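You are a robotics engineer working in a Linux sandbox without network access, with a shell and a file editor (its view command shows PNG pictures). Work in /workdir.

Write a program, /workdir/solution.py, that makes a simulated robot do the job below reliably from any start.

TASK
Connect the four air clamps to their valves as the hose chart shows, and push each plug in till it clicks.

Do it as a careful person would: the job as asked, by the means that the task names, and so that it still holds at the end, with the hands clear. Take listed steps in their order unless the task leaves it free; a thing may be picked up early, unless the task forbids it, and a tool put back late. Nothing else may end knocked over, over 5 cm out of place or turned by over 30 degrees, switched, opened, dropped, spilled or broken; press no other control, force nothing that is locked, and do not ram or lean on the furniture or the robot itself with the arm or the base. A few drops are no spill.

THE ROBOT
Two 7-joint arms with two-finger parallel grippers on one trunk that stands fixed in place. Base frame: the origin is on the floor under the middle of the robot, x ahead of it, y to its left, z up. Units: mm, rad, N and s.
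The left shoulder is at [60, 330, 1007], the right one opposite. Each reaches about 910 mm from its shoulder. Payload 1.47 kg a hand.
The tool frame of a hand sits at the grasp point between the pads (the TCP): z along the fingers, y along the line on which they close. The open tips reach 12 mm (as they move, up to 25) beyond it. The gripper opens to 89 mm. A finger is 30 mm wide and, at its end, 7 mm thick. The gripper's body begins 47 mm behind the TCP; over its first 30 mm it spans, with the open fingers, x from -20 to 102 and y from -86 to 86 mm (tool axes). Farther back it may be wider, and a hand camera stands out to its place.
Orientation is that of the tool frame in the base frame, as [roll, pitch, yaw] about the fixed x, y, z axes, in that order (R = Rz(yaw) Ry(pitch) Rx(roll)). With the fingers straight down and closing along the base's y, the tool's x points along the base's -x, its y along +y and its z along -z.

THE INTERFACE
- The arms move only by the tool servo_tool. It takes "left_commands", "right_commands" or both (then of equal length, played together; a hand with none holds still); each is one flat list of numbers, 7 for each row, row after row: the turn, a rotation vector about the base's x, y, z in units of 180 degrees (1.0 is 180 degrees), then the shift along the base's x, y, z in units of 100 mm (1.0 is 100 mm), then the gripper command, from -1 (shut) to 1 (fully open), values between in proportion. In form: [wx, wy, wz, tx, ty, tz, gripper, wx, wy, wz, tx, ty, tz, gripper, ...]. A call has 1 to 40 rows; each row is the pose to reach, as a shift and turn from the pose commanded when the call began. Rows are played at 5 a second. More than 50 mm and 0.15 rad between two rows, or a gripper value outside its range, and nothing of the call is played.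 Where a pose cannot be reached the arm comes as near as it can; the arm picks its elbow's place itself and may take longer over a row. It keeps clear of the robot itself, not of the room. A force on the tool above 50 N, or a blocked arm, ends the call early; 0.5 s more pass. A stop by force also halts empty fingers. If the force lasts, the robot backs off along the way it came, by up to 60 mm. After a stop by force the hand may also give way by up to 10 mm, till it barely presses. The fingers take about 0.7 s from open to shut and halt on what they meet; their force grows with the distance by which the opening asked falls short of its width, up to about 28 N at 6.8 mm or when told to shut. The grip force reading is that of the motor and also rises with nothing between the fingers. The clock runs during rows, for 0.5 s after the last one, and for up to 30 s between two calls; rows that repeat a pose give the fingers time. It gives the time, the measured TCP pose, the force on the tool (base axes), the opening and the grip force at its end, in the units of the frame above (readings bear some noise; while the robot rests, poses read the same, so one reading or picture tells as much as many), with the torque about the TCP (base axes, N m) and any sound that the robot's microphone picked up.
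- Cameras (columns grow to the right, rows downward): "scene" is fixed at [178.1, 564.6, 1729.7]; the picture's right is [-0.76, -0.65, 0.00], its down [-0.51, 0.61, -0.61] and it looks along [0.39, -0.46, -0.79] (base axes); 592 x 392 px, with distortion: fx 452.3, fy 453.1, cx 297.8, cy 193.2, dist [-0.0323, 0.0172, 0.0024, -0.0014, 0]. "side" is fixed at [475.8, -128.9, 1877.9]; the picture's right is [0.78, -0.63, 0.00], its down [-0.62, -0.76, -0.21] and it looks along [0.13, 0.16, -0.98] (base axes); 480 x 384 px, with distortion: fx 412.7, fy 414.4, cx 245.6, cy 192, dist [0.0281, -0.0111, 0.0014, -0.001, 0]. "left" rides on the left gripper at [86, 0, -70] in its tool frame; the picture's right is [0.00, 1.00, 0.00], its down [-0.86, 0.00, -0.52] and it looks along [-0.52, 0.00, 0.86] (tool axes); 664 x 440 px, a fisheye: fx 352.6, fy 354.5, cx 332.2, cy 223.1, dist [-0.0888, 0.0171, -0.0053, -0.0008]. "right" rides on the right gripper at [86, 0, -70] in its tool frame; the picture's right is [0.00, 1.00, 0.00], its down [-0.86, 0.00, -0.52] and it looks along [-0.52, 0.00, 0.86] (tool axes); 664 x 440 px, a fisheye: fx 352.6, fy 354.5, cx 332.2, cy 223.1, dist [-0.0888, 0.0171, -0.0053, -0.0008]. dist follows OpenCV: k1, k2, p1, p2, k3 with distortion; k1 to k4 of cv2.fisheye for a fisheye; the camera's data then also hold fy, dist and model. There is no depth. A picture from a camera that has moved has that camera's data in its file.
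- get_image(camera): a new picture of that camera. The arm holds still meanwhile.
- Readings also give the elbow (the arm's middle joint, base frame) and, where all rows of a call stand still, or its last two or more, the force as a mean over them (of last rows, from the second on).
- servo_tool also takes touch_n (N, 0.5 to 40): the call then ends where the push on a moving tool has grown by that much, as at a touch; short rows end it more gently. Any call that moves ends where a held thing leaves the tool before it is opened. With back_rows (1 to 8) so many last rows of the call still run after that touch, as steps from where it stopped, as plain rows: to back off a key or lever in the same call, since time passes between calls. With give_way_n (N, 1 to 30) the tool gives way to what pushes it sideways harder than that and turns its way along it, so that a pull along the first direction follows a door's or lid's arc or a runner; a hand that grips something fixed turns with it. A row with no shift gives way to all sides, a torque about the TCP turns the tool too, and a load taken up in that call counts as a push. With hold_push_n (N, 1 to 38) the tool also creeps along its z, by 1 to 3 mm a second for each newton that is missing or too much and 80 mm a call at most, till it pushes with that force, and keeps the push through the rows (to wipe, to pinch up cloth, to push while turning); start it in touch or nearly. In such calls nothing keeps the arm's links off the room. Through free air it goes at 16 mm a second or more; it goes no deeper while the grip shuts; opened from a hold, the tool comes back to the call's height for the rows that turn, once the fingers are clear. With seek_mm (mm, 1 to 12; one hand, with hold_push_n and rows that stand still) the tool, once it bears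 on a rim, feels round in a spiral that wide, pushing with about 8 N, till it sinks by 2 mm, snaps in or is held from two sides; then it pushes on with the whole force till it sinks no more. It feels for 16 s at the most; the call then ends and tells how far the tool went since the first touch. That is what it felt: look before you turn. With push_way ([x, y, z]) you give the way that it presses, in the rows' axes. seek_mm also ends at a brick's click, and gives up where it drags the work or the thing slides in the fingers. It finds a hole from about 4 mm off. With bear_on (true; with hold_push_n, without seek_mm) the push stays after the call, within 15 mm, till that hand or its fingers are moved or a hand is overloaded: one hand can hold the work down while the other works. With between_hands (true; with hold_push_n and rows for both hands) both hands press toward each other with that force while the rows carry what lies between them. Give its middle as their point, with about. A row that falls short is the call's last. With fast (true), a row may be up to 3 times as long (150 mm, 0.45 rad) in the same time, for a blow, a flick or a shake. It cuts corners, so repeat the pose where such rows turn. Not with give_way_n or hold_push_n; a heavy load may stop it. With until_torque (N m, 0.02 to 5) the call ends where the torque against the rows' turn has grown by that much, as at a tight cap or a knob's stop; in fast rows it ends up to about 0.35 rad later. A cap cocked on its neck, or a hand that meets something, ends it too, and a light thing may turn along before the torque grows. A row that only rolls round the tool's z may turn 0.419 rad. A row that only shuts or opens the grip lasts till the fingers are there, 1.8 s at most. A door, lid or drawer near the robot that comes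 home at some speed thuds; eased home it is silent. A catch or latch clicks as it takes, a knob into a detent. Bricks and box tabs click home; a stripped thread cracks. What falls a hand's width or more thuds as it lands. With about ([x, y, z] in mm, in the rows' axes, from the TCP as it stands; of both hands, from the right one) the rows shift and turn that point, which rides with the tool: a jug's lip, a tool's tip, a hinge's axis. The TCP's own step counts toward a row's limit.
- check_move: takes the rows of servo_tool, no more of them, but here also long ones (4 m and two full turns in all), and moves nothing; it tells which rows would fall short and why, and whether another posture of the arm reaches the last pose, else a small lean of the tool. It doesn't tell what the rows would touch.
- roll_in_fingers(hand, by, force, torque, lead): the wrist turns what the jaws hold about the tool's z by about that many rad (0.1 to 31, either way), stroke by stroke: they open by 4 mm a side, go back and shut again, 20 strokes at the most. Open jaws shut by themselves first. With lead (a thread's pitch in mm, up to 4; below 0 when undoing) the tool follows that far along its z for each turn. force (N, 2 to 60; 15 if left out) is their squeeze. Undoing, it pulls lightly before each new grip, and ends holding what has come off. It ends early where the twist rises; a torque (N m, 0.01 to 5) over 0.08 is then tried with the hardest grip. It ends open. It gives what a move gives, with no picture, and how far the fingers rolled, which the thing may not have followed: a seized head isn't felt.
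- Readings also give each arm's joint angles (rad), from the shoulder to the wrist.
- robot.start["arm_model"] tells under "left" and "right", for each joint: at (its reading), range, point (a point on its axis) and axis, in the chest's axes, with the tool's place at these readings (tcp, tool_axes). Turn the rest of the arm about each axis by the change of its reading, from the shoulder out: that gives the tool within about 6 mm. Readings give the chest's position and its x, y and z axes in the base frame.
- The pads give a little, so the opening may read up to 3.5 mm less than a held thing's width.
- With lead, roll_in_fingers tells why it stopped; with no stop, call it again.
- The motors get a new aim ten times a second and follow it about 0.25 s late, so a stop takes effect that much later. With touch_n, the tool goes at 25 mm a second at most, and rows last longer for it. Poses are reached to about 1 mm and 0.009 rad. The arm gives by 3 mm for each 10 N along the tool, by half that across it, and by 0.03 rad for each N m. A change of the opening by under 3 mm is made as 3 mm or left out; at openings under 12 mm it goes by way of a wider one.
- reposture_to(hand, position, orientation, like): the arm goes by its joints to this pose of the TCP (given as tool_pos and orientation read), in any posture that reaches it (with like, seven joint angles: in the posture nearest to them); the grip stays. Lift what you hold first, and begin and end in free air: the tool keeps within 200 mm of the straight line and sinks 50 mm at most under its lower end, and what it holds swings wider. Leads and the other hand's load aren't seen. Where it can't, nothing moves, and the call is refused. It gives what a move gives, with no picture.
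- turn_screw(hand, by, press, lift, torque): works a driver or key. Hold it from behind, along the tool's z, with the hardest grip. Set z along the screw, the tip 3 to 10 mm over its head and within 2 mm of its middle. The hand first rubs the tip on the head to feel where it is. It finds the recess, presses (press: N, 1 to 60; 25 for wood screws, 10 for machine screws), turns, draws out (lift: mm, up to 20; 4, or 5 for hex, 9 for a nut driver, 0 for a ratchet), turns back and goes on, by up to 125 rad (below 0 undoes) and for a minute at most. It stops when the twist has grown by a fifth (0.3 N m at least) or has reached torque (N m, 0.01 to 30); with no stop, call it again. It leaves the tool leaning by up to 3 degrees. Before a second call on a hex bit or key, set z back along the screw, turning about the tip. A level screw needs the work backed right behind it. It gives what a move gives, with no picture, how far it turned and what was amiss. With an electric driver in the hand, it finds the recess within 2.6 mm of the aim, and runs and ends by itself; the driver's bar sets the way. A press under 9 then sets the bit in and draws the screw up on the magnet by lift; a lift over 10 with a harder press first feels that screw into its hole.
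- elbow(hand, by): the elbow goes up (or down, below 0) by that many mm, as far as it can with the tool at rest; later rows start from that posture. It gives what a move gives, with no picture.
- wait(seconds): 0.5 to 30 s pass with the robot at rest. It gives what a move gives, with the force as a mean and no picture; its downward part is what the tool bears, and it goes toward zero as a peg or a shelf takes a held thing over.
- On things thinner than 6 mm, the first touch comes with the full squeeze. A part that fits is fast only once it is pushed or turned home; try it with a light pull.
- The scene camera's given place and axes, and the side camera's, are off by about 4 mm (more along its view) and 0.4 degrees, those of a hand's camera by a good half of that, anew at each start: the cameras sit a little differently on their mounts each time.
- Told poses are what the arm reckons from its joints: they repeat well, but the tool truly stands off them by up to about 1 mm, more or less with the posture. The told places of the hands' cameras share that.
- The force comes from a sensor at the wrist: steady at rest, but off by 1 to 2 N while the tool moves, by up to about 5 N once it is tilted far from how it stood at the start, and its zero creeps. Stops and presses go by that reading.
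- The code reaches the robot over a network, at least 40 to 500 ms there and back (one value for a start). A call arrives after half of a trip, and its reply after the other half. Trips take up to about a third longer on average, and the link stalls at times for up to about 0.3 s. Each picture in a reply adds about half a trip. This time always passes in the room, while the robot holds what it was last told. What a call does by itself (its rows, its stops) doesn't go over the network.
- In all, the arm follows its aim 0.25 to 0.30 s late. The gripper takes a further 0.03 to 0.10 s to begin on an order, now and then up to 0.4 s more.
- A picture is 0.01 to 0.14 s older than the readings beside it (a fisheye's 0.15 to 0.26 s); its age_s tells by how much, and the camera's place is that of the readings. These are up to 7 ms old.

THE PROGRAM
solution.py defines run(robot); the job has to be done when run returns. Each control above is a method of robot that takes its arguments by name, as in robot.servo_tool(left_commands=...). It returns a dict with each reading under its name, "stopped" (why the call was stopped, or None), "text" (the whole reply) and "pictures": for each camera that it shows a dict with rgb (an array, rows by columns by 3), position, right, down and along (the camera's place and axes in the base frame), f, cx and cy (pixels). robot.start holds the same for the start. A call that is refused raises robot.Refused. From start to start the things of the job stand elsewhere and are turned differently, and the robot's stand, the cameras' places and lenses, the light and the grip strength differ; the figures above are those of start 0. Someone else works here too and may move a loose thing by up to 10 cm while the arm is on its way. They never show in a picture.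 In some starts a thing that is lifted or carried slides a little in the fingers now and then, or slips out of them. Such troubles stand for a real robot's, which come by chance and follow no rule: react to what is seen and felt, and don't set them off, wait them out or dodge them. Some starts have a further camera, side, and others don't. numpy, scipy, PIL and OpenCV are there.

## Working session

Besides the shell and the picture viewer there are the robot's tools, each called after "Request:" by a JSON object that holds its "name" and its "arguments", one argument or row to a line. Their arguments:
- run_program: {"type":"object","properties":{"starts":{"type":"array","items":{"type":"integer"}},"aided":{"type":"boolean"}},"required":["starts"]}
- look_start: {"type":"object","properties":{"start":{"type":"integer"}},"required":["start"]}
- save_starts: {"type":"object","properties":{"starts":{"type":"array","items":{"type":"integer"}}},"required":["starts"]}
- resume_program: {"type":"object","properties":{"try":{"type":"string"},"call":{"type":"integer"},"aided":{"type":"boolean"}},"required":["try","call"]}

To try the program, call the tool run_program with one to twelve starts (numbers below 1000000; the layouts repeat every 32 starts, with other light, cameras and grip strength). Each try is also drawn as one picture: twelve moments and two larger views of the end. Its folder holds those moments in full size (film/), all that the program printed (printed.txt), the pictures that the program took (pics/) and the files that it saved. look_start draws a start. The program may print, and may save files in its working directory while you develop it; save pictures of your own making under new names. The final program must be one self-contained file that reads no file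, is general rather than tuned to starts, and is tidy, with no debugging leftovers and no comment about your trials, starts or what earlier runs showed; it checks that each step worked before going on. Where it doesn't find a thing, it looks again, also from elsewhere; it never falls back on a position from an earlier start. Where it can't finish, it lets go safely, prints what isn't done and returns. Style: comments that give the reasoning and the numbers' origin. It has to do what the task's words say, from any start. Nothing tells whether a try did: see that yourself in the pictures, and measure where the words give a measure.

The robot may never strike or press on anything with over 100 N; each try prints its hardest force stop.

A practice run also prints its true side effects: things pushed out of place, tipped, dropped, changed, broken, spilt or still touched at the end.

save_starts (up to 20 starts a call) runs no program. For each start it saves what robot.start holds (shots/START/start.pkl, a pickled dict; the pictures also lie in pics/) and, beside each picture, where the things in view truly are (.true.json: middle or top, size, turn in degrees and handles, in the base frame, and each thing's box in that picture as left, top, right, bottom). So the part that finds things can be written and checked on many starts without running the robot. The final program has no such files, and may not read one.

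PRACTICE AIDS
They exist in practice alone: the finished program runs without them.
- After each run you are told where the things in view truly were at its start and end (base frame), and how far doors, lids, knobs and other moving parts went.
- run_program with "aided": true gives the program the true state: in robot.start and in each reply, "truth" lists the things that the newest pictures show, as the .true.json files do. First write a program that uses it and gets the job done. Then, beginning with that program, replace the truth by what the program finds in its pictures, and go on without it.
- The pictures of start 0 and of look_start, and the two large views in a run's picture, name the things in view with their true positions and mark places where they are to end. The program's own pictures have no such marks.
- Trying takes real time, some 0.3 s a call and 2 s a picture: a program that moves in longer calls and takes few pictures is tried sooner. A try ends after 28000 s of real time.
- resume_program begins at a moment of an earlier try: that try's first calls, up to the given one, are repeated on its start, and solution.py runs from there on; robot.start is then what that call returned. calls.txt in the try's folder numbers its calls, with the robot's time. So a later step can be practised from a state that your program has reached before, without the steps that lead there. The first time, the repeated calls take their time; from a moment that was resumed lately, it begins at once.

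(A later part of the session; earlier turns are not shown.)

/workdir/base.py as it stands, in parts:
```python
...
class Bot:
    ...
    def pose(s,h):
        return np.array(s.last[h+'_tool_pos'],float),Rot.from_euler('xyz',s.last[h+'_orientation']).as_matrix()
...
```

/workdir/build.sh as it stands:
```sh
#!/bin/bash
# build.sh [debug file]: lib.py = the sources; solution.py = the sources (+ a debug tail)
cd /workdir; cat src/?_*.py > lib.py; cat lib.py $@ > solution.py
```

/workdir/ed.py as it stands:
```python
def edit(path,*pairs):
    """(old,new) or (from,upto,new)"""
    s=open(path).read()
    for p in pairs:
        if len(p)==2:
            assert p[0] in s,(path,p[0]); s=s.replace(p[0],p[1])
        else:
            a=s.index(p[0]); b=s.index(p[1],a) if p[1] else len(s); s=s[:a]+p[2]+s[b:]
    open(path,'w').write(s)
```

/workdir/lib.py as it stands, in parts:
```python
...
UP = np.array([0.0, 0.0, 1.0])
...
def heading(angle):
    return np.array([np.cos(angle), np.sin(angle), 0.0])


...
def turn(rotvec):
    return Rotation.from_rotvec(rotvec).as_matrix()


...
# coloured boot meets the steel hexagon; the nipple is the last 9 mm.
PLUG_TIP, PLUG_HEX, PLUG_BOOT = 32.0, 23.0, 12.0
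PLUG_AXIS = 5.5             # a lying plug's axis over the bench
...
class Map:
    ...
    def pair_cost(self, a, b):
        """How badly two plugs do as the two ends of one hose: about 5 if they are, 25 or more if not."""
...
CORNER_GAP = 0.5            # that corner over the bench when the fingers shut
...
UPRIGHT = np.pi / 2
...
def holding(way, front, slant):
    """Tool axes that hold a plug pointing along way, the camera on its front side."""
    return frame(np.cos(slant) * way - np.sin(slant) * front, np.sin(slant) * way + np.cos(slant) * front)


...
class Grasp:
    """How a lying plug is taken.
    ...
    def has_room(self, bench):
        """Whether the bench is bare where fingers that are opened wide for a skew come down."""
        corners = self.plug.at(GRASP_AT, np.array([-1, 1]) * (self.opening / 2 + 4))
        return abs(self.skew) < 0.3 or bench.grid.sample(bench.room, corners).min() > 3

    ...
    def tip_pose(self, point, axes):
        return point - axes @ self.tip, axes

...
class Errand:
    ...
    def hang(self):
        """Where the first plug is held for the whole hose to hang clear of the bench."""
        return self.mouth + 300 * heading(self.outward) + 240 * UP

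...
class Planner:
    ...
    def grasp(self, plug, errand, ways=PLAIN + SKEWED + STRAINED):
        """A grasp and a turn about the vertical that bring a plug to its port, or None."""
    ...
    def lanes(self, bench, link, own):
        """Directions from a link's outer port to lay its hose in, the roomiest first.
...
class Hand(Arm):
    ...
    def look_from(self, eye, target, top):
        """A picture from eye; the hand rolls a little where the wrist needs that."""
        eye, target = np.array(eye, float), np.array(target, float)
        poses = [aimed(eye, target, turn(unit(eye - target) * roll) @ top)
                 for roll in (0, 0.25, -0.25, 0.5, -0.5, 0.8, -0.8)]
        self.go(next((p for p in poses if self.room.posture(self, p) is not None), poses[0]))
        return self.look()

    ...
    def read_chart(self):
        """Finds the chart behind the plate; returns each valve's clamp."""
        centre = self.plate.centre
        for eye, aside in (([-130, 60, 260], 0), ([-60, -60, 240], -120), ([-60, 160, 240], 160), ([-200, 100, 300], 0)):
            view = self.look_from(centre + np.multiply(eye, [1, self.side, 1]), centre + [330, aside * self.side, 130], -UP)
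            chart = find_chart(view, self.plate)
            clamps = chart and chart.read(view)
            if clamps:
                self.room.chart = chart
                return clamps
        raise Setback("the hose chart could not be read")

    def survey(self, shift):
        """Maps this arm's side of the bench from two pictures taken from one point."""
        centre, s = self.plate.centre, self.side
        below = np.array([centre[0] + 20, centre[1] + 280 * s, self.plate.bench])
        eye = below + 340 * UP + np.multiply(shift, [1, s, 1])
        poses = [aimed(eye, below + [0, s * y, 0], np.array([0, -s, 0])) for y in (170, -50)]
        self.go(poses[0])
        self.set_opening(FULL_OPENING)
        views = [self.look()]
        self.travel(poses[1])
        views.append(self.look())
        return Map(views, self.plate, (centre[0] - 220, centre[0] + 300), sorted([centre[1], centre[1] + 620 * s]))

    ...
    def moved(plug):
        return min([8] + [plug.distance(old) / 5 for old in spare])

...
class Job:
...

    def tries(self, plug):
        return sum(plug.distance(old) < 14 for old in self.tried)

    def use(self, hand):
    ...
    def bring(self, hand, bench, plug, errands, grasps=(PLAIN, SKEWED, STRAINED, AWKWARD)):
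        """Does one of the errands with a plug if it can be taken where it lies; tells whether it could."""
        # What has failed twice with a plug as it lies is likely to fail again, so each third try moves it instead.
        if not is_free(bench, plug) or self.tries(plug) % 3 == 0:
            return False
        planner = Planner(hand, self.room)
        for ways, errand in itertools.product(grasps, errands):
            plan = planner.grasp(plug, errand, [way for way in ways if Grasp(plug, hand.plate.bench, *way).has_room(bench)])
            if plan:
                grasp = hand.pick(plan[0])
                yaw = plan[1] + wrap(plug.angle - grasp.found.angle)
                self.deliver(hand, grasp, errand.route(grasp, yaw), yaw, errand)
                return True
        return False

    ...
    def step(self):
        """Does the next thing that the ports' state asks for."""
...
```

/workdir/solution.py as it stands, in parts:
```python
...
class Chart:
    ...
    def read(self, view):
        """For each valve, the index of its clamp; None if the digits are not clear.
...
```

```bash
cd /workdir; python3 lg.py 051_start295 | cut -c1-150; cat src/a_geo.py src/b_plate.py src/d_chart.py
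```

```text
1217 #7 F r !plug is no longer there
1234 #21 F r !plug is no longer there
1252 #36 F r y(671,-438,-139|0.65) C3y- UNPLUG [pop#43] >V4y/35f167 2.8/-19 h7.9 rg
1356 #117 F r >C3y/35s20 3.5/-19 rg y(718,-441,-116|0.71) 
"""Connects four air clamps to their valves as the hose chart shows.

The hand cameras find the plate with its sixteen ports, the chart and the loose hoses.
Each arm then serves its own side of the bench, one plug at a time:

1. It maps the bench and picks the hose that lies most freely.
2. It takes one plug, lays the hose out over bare bench, and pushes that plug into the outer port.
3. It maps the bench again, follows the same hose to its other plug, and pushes that into the inner port.

A plug counts as home only when its click was heard, and all ports are looked at once more at the end.
A plug that cannot be taken where it lies is first towed by its hose. After any setback the work
goes on from a fresh look. Lengths are in mm, angles in rad and forces in N, in the robot's base frame.
"""
import collections
import copy
import itertools

import cv2
import numpy as np
from scipy.optimize import least_squares
from scipy.spatial.transform import Rotation

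UP = np.array([0.0, 0.0, 1.0])
COLOURS = ("blue", "yellow")


def unit(v):
    v = np.asarray(v, float)
    return v / np.linalg.norm(v)


def heading(angle):
    return np.array([np.cos(angle), np.sin(angle), 0.0])


def azimuth(v):
    return np.arctan2(v[1], v[0])


def wrap(angle):
    return (angle + np.pi) % (2 * np.pi) - np.pi


def turn(rotvec):
    return Rotation.from_rotvec(rotvec).as_matrix()


def turn_between(a, b):
    """The rotation vector that takes orientation a to orientation b."""
    return Rotation.from_matrix(b @ a.T).as_rotvec()


def frame(z, x):
    """Tool axes with the given z and with x as near to the given one as can be."""
    z = unit(z)
    x = unit(x - z * np.dot(x, z))
    return np.stack([x, np.cross(z, x), z], 1)


def ramp(value, low, high):
    return np.clip((value - low) / (high - low), 0, 1)


def lattice(*ranges):
    return np.array(list(itertools.product(*ranges)), float)


def box_distance(points, low, high):
    return np.linalg.norm(np.maximum(np.maximum(low - points, points - high), 0), axis=1)


def lookup(image, uv):
    """Bilinear samples of an image at columns and rows uv, zero outside it."""
    flat = uv.reshape(-1, 2).astype(np.float32)
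    count = len(flat)
    # cv2.remap takes no side over 32767, so the list is folded into rows.
    flat = np.pad(flat, ((0, -count % 256), (0, 0))).reshape(-1, 256, 2)
    values = cv2.remap(image, flat, None, cv2.INTER_LINEAR)
    return values.reshape((-1,) + image.shape[2:])[:count].reshape(uv.shape[:-1] + image.shape[2:])


def white_balance(picture):
    """Gains that take out a hand camera's colour cast, from a picture with the fingers wide open.

    The fingers fill these pixels then. Where steel looks neutral, they read 7 % more red and 5 % less blue than green.
    """
    fingers = np.asarray(picture["rgb"], float)[310:370, np.r_[160:195, 470:505]].mean((0, 1))
    return np.float32([1.07, 1, 0.95] * (fingers[1] / fingers))


class View:
    """A picture of a hand's fisheye camera, with the camera's pose."""

    def __init__(self, picture, mount=np.zeros(6), gains=1):
        self.picture = picture
        self.rgb = np.asarray(picture["rgb"], np.float32) * gains
        self.grey = self.rgb.mean(2)
        self.remount(mount)

    def remount(self, mount):
        """Corrects the told pose by a turn and a shift in the camera's own axes."""
        axes = np.array([self.picture[k] for k in ("right", "down", "along")], float).T
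        self.pos = np.array(self.picture["position"], float) + axes @ mount[3:]
        self.axes = axes @ turn(mount[:3])

    def project(self, points):
        d = (points - self.pos) @ self.axes
        r = np.hypot(d[..., 0], d[..., 1]) + 1e-9
        t = np.minimum(np.arctan2(r, d[..., 2]), 1.5)
        k, t2 = self.picture["dist"], t * t
        scale = t * (1 + t2 * (k[0] + t2 * (k[1] + t2 * (k[2] + t2 * k[3])))) / r
        return np.stack([self.picture["f"] * d[..., 0] * scale + self.picture["cx"],
                         self.picture["fy"] * d[..., 1] * scale + self.picture["cy"]], -1)

    def sample(self, image, points):
        return lookup(image, self.project(points))


class Grid:
    """A level raster in the base frame; rows run along x and columns along y."""

    def __init__(self, x, y, z, step=1.0):
        self.origin, self.step = np.array([x[0], y[0]], float), step
        xs, ys = np.meshgrid(np.arange(*x, step), np.arange(*y, step), indexing="ij")
        self.points = np.stack([xs, ys, np.full_like(xs, z)], -1)

    def sample(self, image, points):
        return lookup(image, ((points[..., :2] - self.origin) / self.step)[..., ::-1])


# ---------------------------------------------------------------- the plate

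# The fixture, measured from pictures (mm): two rows of four blocks, each block
# with a blue port on the left and a yellow one on the right.
ROW_X = {"clamp": -43.5, "valve": 43.5}
BLOCK_PITCH, PORT_PITCH = 80.0, 36.0
PORTS = [(row, block, colour) for row in ROW_X for block in range(4) for colour in COLOURS]
PORT_LAYOUT = np.array([[ROW_X[row], (1.5 - block) * BLOCK_PITCH + (0.5 - COLOURS.index(colour)) * PORT_PITCH, 0]
                        for row, block, colour in PORTS])
PORT_HEIGHT = 53.0          # a collar's top over the bench
BENCH_GUESS = 740.0         # a usual bench height; only the first search uses it
SPOKES = np.array([heading(a) for a in np.arange(12) * np.pi / 6])


class Plate:
    """The fixture's pose: x, y, z of the middle between the ports' mouths, and yaw."""

    def __init__(self, pose):
        self.centre, self.axes = np.array(pose[:3]), turn(UP * pose[3])
        self.bench = pose[2] - PORT_HEIGHT
        self.mouths = self.centre + PORT_LAYOUT @ self.axes.T

    def mouth(self, port):
        return self.mouths[PORTS.index(port)]

    def local(self, points):
        return (points - self.centre) @ self.axes


def hole_scores(view, points):
    """How much each point looks like an open port's middle, 0 to 1.

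    The hole is a dark disc of 2.8 mm radius in a brass ring, and has to be
    darker than that ring nearly all round, which print and shadows are not.
    """
    middle = view.sample(view.grey, points[..., None, :] + 1.2 * SPOKES[::3]).mean(-1)
    ring = view.sample(view.grey, points[..., None, :] + 4.3 * SPOKES)
    ring = np.sort(ring, -1)[..., 1]
    return np.clip((ring - middle) / (ring + 15), 0, 1)


def warmth(rgb):
    """Red against blue, -1 (blue) to 1 (yellow); shadow and light hardly change it."""
    return (rgb[..., 0] - rgb[..., 2]) / (rgb[..., 0] + rgb[..., 2] + 10)


def plugged(views, plate):
    """For each port, how much more it looks plugged than open in these views, -1 to 1."""
    patch = Grid((-1.5, 1.6), (-1.5, 1.6), 0, 0.5).points.reshape(-1, 3)
    signs = np.array([[-1 if port[2] == "blue" else 1] for port in PORTS])
    votes = []
    for view in views:
        # A standing plug's boot is 22 to 33 mm over the mouth.
        boots = view.sample(warmth(view.rgb), plate.mouths[:, None] + 26 * UP + 2.5 * SPOKES)
        holes = hole_scores(view, plate.mouths[:, None] + patch).max(1)
        votes.append(ramp(signs * boots, 0.2, 0.45).mean(1) - ramp(holes, 0.15, 0.4))
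    return np.mean(votes, 0)


def search_plate(view):
    """A rough pose of the plate from one picture, or None."""
    grid = Grid((400, 1000), (-450, 450), BENCH_GUESS + PORT_HEIGHT, 1.5)
    holes = hole_scores(view, grid.points)
    collars = view.sample(warmth(view.rgb), grid.points[..., None, :] + 6.3 * SPOKES[::2]).mean(-1)
    # Spreading the peaks by 6 mm allows for the camera's error and the guessed height.
    maps = {colour: cv2.dilate((holes * ramp(sign * collars, 0, 0.2)).astype(np.float32), np.ones((9, 9)))
            for colour, sign in zip(COLOURS, (-1, 1))}
    best = (0, None)
    for yaw in np.radians(np.arange(-30, 31, 1.5)):
        votes = sum(np.roll(maps[port[2]], -np.rint(offset[:2] / grid.step).astype(int), (0, 1))
                    for port, offset in zip(PORTS, PORT_LAYOUT @ turn(UP * yaw).T))
        votes = cv2.blur(votes, (5, 5))
        peak = np.unravel_index(votes.argmax(), votes.shape)
        best = max(best, (votes[peak], (*grid.points[peak], yaw)), key=lambda b: b[0])
    # An open port scores about 0.5, so this asks for six of the sixteen; the fit checks the rest.
    return np.array(best[1]) if best[0] > 3 else None


def spot_holes(view, plate, reach):
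    """Indices and pixels of the open ports that show within reach (mm) of their place."""
    patch = Grid((-reach, reach + 0.1), (-reach, reach + 0.1), 0, 0.5).points.reshape(-1, 3)
    disc = Grid((-4, 4.1), (-4, 4.1), 0, 0.25).points.reshape(-1, 3)
    disc = disc[np.linalg.norm(disc, axis=1) <= 4]
    indices, pixels = [], []
    for index, mouth in enumerate(plate.mouths):
        scores = hole_scores(view, mouth + patch)
        if scores.max() < 0.25:
            continue
        middle = mouth + patch[scores.argmax()]
        for _ in range(3):
            grey = view.sample(view.grey, middle + disc)
            dark = np.maximum((grey.min() + np.percentile(grey, 75)) / 2 - grey, 0) + 1e-6
            middle = middle + dark @ disc / dark.sum()
        indices.append(index)
        pixels.append(view.project(middle))
    return indices, np.reshape(pixels, (-1, 2))


def fit_plate(views, pose):
    """Fits the plate's pose and the camera's mounting error to the ports in four views.

    Returns the plate, the mount and how many holes agree with them.
    """
    # The mount's spread is the robot's stated one: 0.25 degrees and 2 mm, more along the view.
    spread = np.array([0.004, 0.004, 0.004, 2.0, 2.0, 4.0])
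    x = np.r_[pose, np.zeros(6)]
    # The hand turns round from view to view, which doubles the mount's error: so the views join one by one.
    for count, reach in ((1, 9), (2, 9), (3, 9), (4, 9), (4, 6), (4, 3)):
        seen = [spot_holes(view, Plate(x), reach) for view in views[:count]]

        def errors(x):
            mouths = Plate(x).mouths
            for view in views:
                view.remount(x[4:])
            parts = [(view.project(mouths[indices]) - pixels).ravel() for view, (indices, pixels) in zip(views, seen)]
            return np.r_[np.concatenate(parts), x[4:] / spread]

        x = least_squares(errors, x, loss="soft_l1", x_scale=np.r_[1, 1, 1, 0.004, spread]).x
        misses = np.linalg.norm(errors(x)[:-6].reshape(-1, 2), axis=1)
    return Plate(x), x[4:], int((misses < 2).sum())


# ------------------------------------------------------------ the hose chart

# The chart, measured from pictures (mm, to the right and down from its lines' middle).
# In each row a blue and a yellow line join a valve's name to a clamp's.
LINE_HALF, ROW_PITCH, LINE_GAP = 75.5, 54.0, 18.0
VALVE_DIGIT, CLAMP_DIGIT = -92.0, 177.0
CLAMP_PRINT = 0.94          # the clamps' names are printed smaller by this much
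ROW_DOWN = (np.arange(4) - 1.5) * ROW_PITCH
LINE_ENDS = np.array([(side * LINE_HALF, row + shift * LINE_GAP)
                      for shift in (-0.5, 0.5) for row in ROW_DOWN for side in (-1, 1)])


class Chart:
    """The chart's pose: x, y, z of its lines' middle, yaw, and how far it leans back."""

    def __init__(self, pose):
        self.centre = np.array(pose[:3])
        # Its own axes point to the right, down and into the board.
        self.axes = turn(UP * pose[3]) @ turn([0, pose[4], 0]) @ np.array([[0, 0, 1], [-1, 0, 0], [0, -1, 0]])

    def points(self, places):
        return self.centre + places @ self.axes[:, :2].T

    def distance(self, points):
        """How far points are from the board (420 by 300 mm) and the stand behind it."""
        return box_distance((points - self.centre) @ self.axes, [-215, -155, -3], [215, 155, 100])

    def patch(self, view, middle, half, scale=1.0):
        places = scale * Grid((-half[0], half[0]), (-half[1], half[1]), 0, 0.5).points[..., :2]
        return view.sample(view.grey, self.points(places + middle))

    def read(self, view):
        """For each valve, the index of its clamp; None if the digits are not clear.

        The valves are listed as 1 to 4, so their digits serve as the patterns for the clamps'.
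        """
        patterns = [self.patch(view, (VALVE_DIGIT, row), (9, 12), 1 / CLAMP_PRINT) for row in ROW_DOWN]
        digits = [self.patch(view, (CLAMP_DIGIT, row), (14, 17)) for row in ROW_DOWN]
        fits = np.array([[cv2.matchTemplate(digit, pattern, cv2.TM_CCOEFF_NORMED).max() for pattern in patterns]
                         for digit in digits])
        clamps = fits.argmax(1).tolist()
        return clamps if len(set(clamps)) == 4 and fits.max(1).min() > 0.8 else None


def line_ends(view, guess):
    """Pixels of the ends of the chart's eight lines, in the order of LINE_ENDS, or None."""
    places = Grid((-480, 480), (-220, 220), 0, 1.5).points[..., :2]
    tint = warmth(view.sample(view.rgb, guess.points(places)))
    # Taking off the surroundings' tint leaves what is narrow and coloured, in any light.
    tint -= cv2.medianBlur(np.uint8(127 * tint + 128), 31) / 127 - 128 / 127
    strokes = []
    for sign in (-1, 1):
        _, labels, stats, _ = cv2.connectedComponentsWithStats(np.uint8(sign * tint > 0.15))
        strokes.append([])
        for label in np.flatnonzero(stats[1:, cv2.CC_STAT_AREA] > 80) + 1:
            spots = places[labels == label]
            sizes, ways = np.linalg.eigh(np.cov(spots.T))
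            if sizes[1] > 100 * sizes[0] and abs(ways[0, 1]) > 0.9:
                half = np.sqrt(3 * sizes[1]) * ways[:, 1] * np.sign(ways[0, 1])
                strokes[-1].append(spots.mean(0) + [-half, half])
    for blue in strokes[0]:
        length = np.linalg.norm(blue[1] - blue[0])
        stacks = [sorted((s for s in kind if np.abs(s - blue)[:, 0].max() < 0.3 * length), key=lambda s: s[0, 1])
                  for kind in strokes]
        if [len(stack) for stack in stacks] == [4, 4]:
            return view.project(guess.points(np.reshape(stacks, (-1, 2))))
    return None


def find_chart(view, plate):
    """The chart as one picture shows it, or None."""
    # Any plane behind the plate keeps straight lines straight, so a rough guess will do.
    guess = np.r_[plate.centre + [300, 0, 60], 0, 0.5]
    ends = line_ends(view, Chart(guess))
    if ends is None:
        return None
    fit = least_squares(lambda pose: (view.project(Chart(pose).points(LINE_ENDS)) - ends).ravel(), guess,
                        loss="soft_l1", x_scale=[1, 1, 1, 0.01, 0.01])
    return Chart(fit.x) if np.median(np.abs(fit.fun)) < 1.5 else None
```

```bash
cd /workdir && ./build.sh && awk 'length>120{print FILENAME":"FNR": "$0}' src/*.py; python3 - <<'EOF'
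import ast,re,collections
s=open('/workdir/solution.py').read(); t=ast.parse(s)
names=collections.Counter(re.findall(r'[A-Za-z_]\w*',re.sub(r'#.*','',s)))
defs=set()
for n in ast.walk(t):
    if isinstance(n,(ast.FunctionDef,ast.ClassDef)): defs.add(n.name)
    if isinstance(n,ast.Name) and isinstance(n.ctx,ast.Store): defs.add(n.id)
    if isinstance(n,ast.Attribute) and isinstance(n.ctx,ast.Store): defs.add(n.attr)
print('once:',[d for d in defs if names[d]<2])
for f in ast.walk(t):
    if isinstance(f,ast.FunctionDef):
        loads={n.id for n in ast.walk(f) if isinstance(n,ast.Name) and isinstance(n.ctx,ast.Load)}
        st={n.id for n in ast.walk(f) if isinstance(n,ast.Name) and isinstance(n.ctx,ast.Store)}|{a.arg for a in f.args.args}
        u=st-loads-{'_','self'}
        if u: print(f.name,u)
attrs=collections.Counter(n.attr for n in ast.walk(t) if isinstance(n,ast.Attribute) and isinstance(n.ctx,ast.Load))
print('attr never read:',{n.attr for n in ast.walk(t) if isinstance(n,ast.Attribute) and isinstance(n.ctx,ast.Store) and not attrs[n.attr]})
EOF
```

```text
src/g_plan.py:102:         axes = [turn(UP * yaw) @ turn(self.plug.side * (pitch - self.plug.tilt)) @ self.pose[1] for *_, pitch, yaw in steps]
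src/g_plan.py:145:             stations += [(self.hang() + 40 * grasp.crosswise * UP, steep, inward), (self.mouth + 220 * way + 140 * UP, UPRIGHT, inward),
src/g_plan.py:296:             options += [(cost + abs(skew) / 30 + abs(slant - 80) / 40, lead, *point, angle + np.radians(skew), slant, flip)
src/g_plan.py:300:             point, axes = np.array([x, y, self.plate.bench + CORNER_GAP]), holding(heading(angle + flip), UP, np.radians(slant))
src/g_plan.py:309:         """A pose to take hold in, the poses that lay a plug on one of the spots, and whether the plug is held; or None."""
src/h_hand.py:85:         for eye, aside in (([-130, 60, 260], 0), ([-60, -60, 240], -120), ([-60, 160, 240], 160), ([-200, 100, 300], 0)):
src/h_hand.py:86:             view = self.look_from(centre + np.multiply(eye, [1, self.side, 1]), centre + [330, aside * self.side, 130], -UP)
src/h_hand.py:175:         fits = np.correlate((paint[:, 2:].mean(1) - 0.5) * shown, np.r_[np.full(36, 1 / 36), np.full(60, -1 / 60)], "valid")
src/i_job.py:69:             ways += [((moved(a) + moved(b) + bench.pair_cost(a, b)) / 2, (a, b)) for a, b in itertools.combinations(rest, 2)]
src/i_job.py:132:         # Drawn by its plug, a covered hose hooks the other one; taken at a great skew, a plug sits badly in the fingers.
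src/i_job.py:163:         for errand, _, _ in sorted(lanes, key=lambda lane: sum(abs(lane.errand.outward - angle) < 0.14 for angle in used)):
src/i_job.py:179:             plan = planner.grasp(plug, errand, [way for way in ways if Grasp(plug, hand.plate.bench, *way).has_room(bench)])
once: ['PLUG_HEX']
attr never read: set()
```

```bash
cd /workdir && cp lib.py old/lib_before_tidy.py && cat > e.py <<'EOF'
from ed import edit
edit('src/c_bench.py',("PLUG_TIP, PLUG_HEX, PLUG_BOOT = 32.0, 23.0, 12.0","PLUG_TIP, PLUG_BOOT = 32.0, 12.0"))
edit('src/g_plan.py',
("""        axes = [turn(UP * yaw) @ turn(self.plug.side * (pitch - self.plug.tilt)) @ self.pose[1] for *_, pitch, yaw in steps]
        return [self.tip_pose(step[:3], a) for step, a in zip(steps, axes)]
""","""        turns = [turn(UP * yaw) @ turn(self.plug.side * (pitch - self.plug.tilt)) for *_, pitch, yaw in steps]
        return [self.tip_pose(step[:3], spin @ self.pose[1]) for step, spin in zip(steps, turns)]
"""),
("""            stations += [(self.hang() + 40 * grasp.crosswise * UP, steep, inward), (self.mouth + 220 * way + 140 * UP, UPRIGHT, inward),
""","""            stations += [(self.hang() + 40 * grasp.crosswise * UP, steep, inward),
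                         (self.mouth + 220 * way + 140 * UP, UPRIGHT, inward),
"""),
("""            options += [(cost + abs(skew) / 30 + abs(slant - 80) / 40, lead, *point, angle + np.radians(skew), slant, flip)
                        for skew, slant, flip in itertools.product(skews, (90, 70, 110, 55, 42), (0, np.pi))]
""","""            for skew, slant, flip in itertools.product(skews, (90, 70, 110, 55, 42), (0, np.pi)):
                options.append((cost + abs(skew) / 30 + abs(slant - 80) / 40,
                                lead, *point, angle + np.radians(skew), slant, flip))
"""),
("""            point, axes = np.array([x, y, self.plate.bench + CORNER_GAP]), holding(heading(angle + flip), UP, np.radians(slant))
""","""            point = np.array([x, y, self.plate.bench + CORNER_GAP])
            axes = holding(heading(angle + flip), UP, np.radians(slant))
"""),
("""A pose to take hold in, the poses that lay a plug on one of the spots, and whether the plug is held; or None.""",
"""A pose to take hold in, the poses that lay a plug on a spot, and whether the plug is held; or None."""))
edit('src/h_hand.py',
("""        centre = self.plate.centre
        for eye, aside in (([-130, 60, 260], 0), ([-60, -60, 240], -120), ([-60, 160, 240], 160), ([-200, 100, 300], 0)):
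            view = self.look_from(centre + np.multiply(eye, [1, self.side, 1]), centre + [330, aside * self.side, 130], -UP)
""","""        centre, s = self.plate.centre, self.side
        for x, y, z, aside in ((-130, 60, 260, 0), (-60, -60, 240, -120), (-60, 160, 240, 160), (-200, 100, 300, 0)):
            view = self.look_from(centre + [x, s * y, z], centre + [330, s * aside, 130], -UP)
"""),
("""        fits = np.correlate((paint[:, 2:].mean(1) - 0.5) * shown, np.r_[np.full(36, 1 / 36), np.full(60, -1 / 60)], "valid")
""","""        pattern = np.r_[np.full(36, 1 / 36), np.full(60, -1 / 60)]
        fits = np.correlate((paint[:, 2:].mean(1) - 0.5) * shown, pattern, "valid")
"""))
edit('src/i_job.py',
("""            ways += [((moved(a) + moved(b) + bench.pair_cost(a, b)) / 2, (a, b)) for a, b in itertools.combinations(rest, 2)]
""","""            ways += [((moved(a) + moved(b) + bench.pair_cost(a, b)) / 2, (a, b))
                     for a, b in itertools.combinations(rest, 2)]
"""),
("""        # Drawn by its plug, a covered hose hooks the other one; taken at a great skew, a plug sits badly in the fingers.
""","""        # Drawn by its plug, a covered hose hooks the other one; taken at a great skew, a plug sits badly in the grip.
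"""),
("""        for errand, _, _ in sorted(lanes, key=lambda lane: sum(abs(lane.errand.outward - angle) < 0.14 for angle in used)):
""","""        lanes.sort(key=lambda lane: sum(abs(lane.errand.outward - angle) < 0.14 for angle in used))
        for errand, _, _ in lanes:
"""),
("""            plan = planner.grasp(plug, errand, [way for way in ways if Grasp(plug, hand.plate.bench, *way).has_room(bench)])
""","""            roomy = [way for way in ways if Grasp(plug, hand.plate.bench, *way).has_room(bench)]
            plan = planner.grasp(plug, errand, roomy)
"""),
("""    def tries(self, plug):
""","""    def tries(self, plug):
        \"\"\"How often a plug has been chosen as it lies now.\"\"\"
"""),
("""        # What has failed twice with a plug as it lies is likely to fail again, so each third try moves it instead.
""","""        # What has failed twice with a plug as it lies is likely to fail again, so every third try moves it instead.
"""))
EOF
PYTHONPATH=. python3 e.py; ./build.sh && awk 'length>120{print FILENAME":"FNR": "$0}' solution.py; python3 -c "import solution"; diff old/lib_before_tidy.py solution.py | grep -c '^[<>]'; grep -n -i 'debug\|truth\|open(\|imwrite\|trial\|start [0-9]\|earlier run' solution.py; wc -l solution.py; cp solution.py old/final_candidate_1.py
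```

```text
42
1777 solution.py
```

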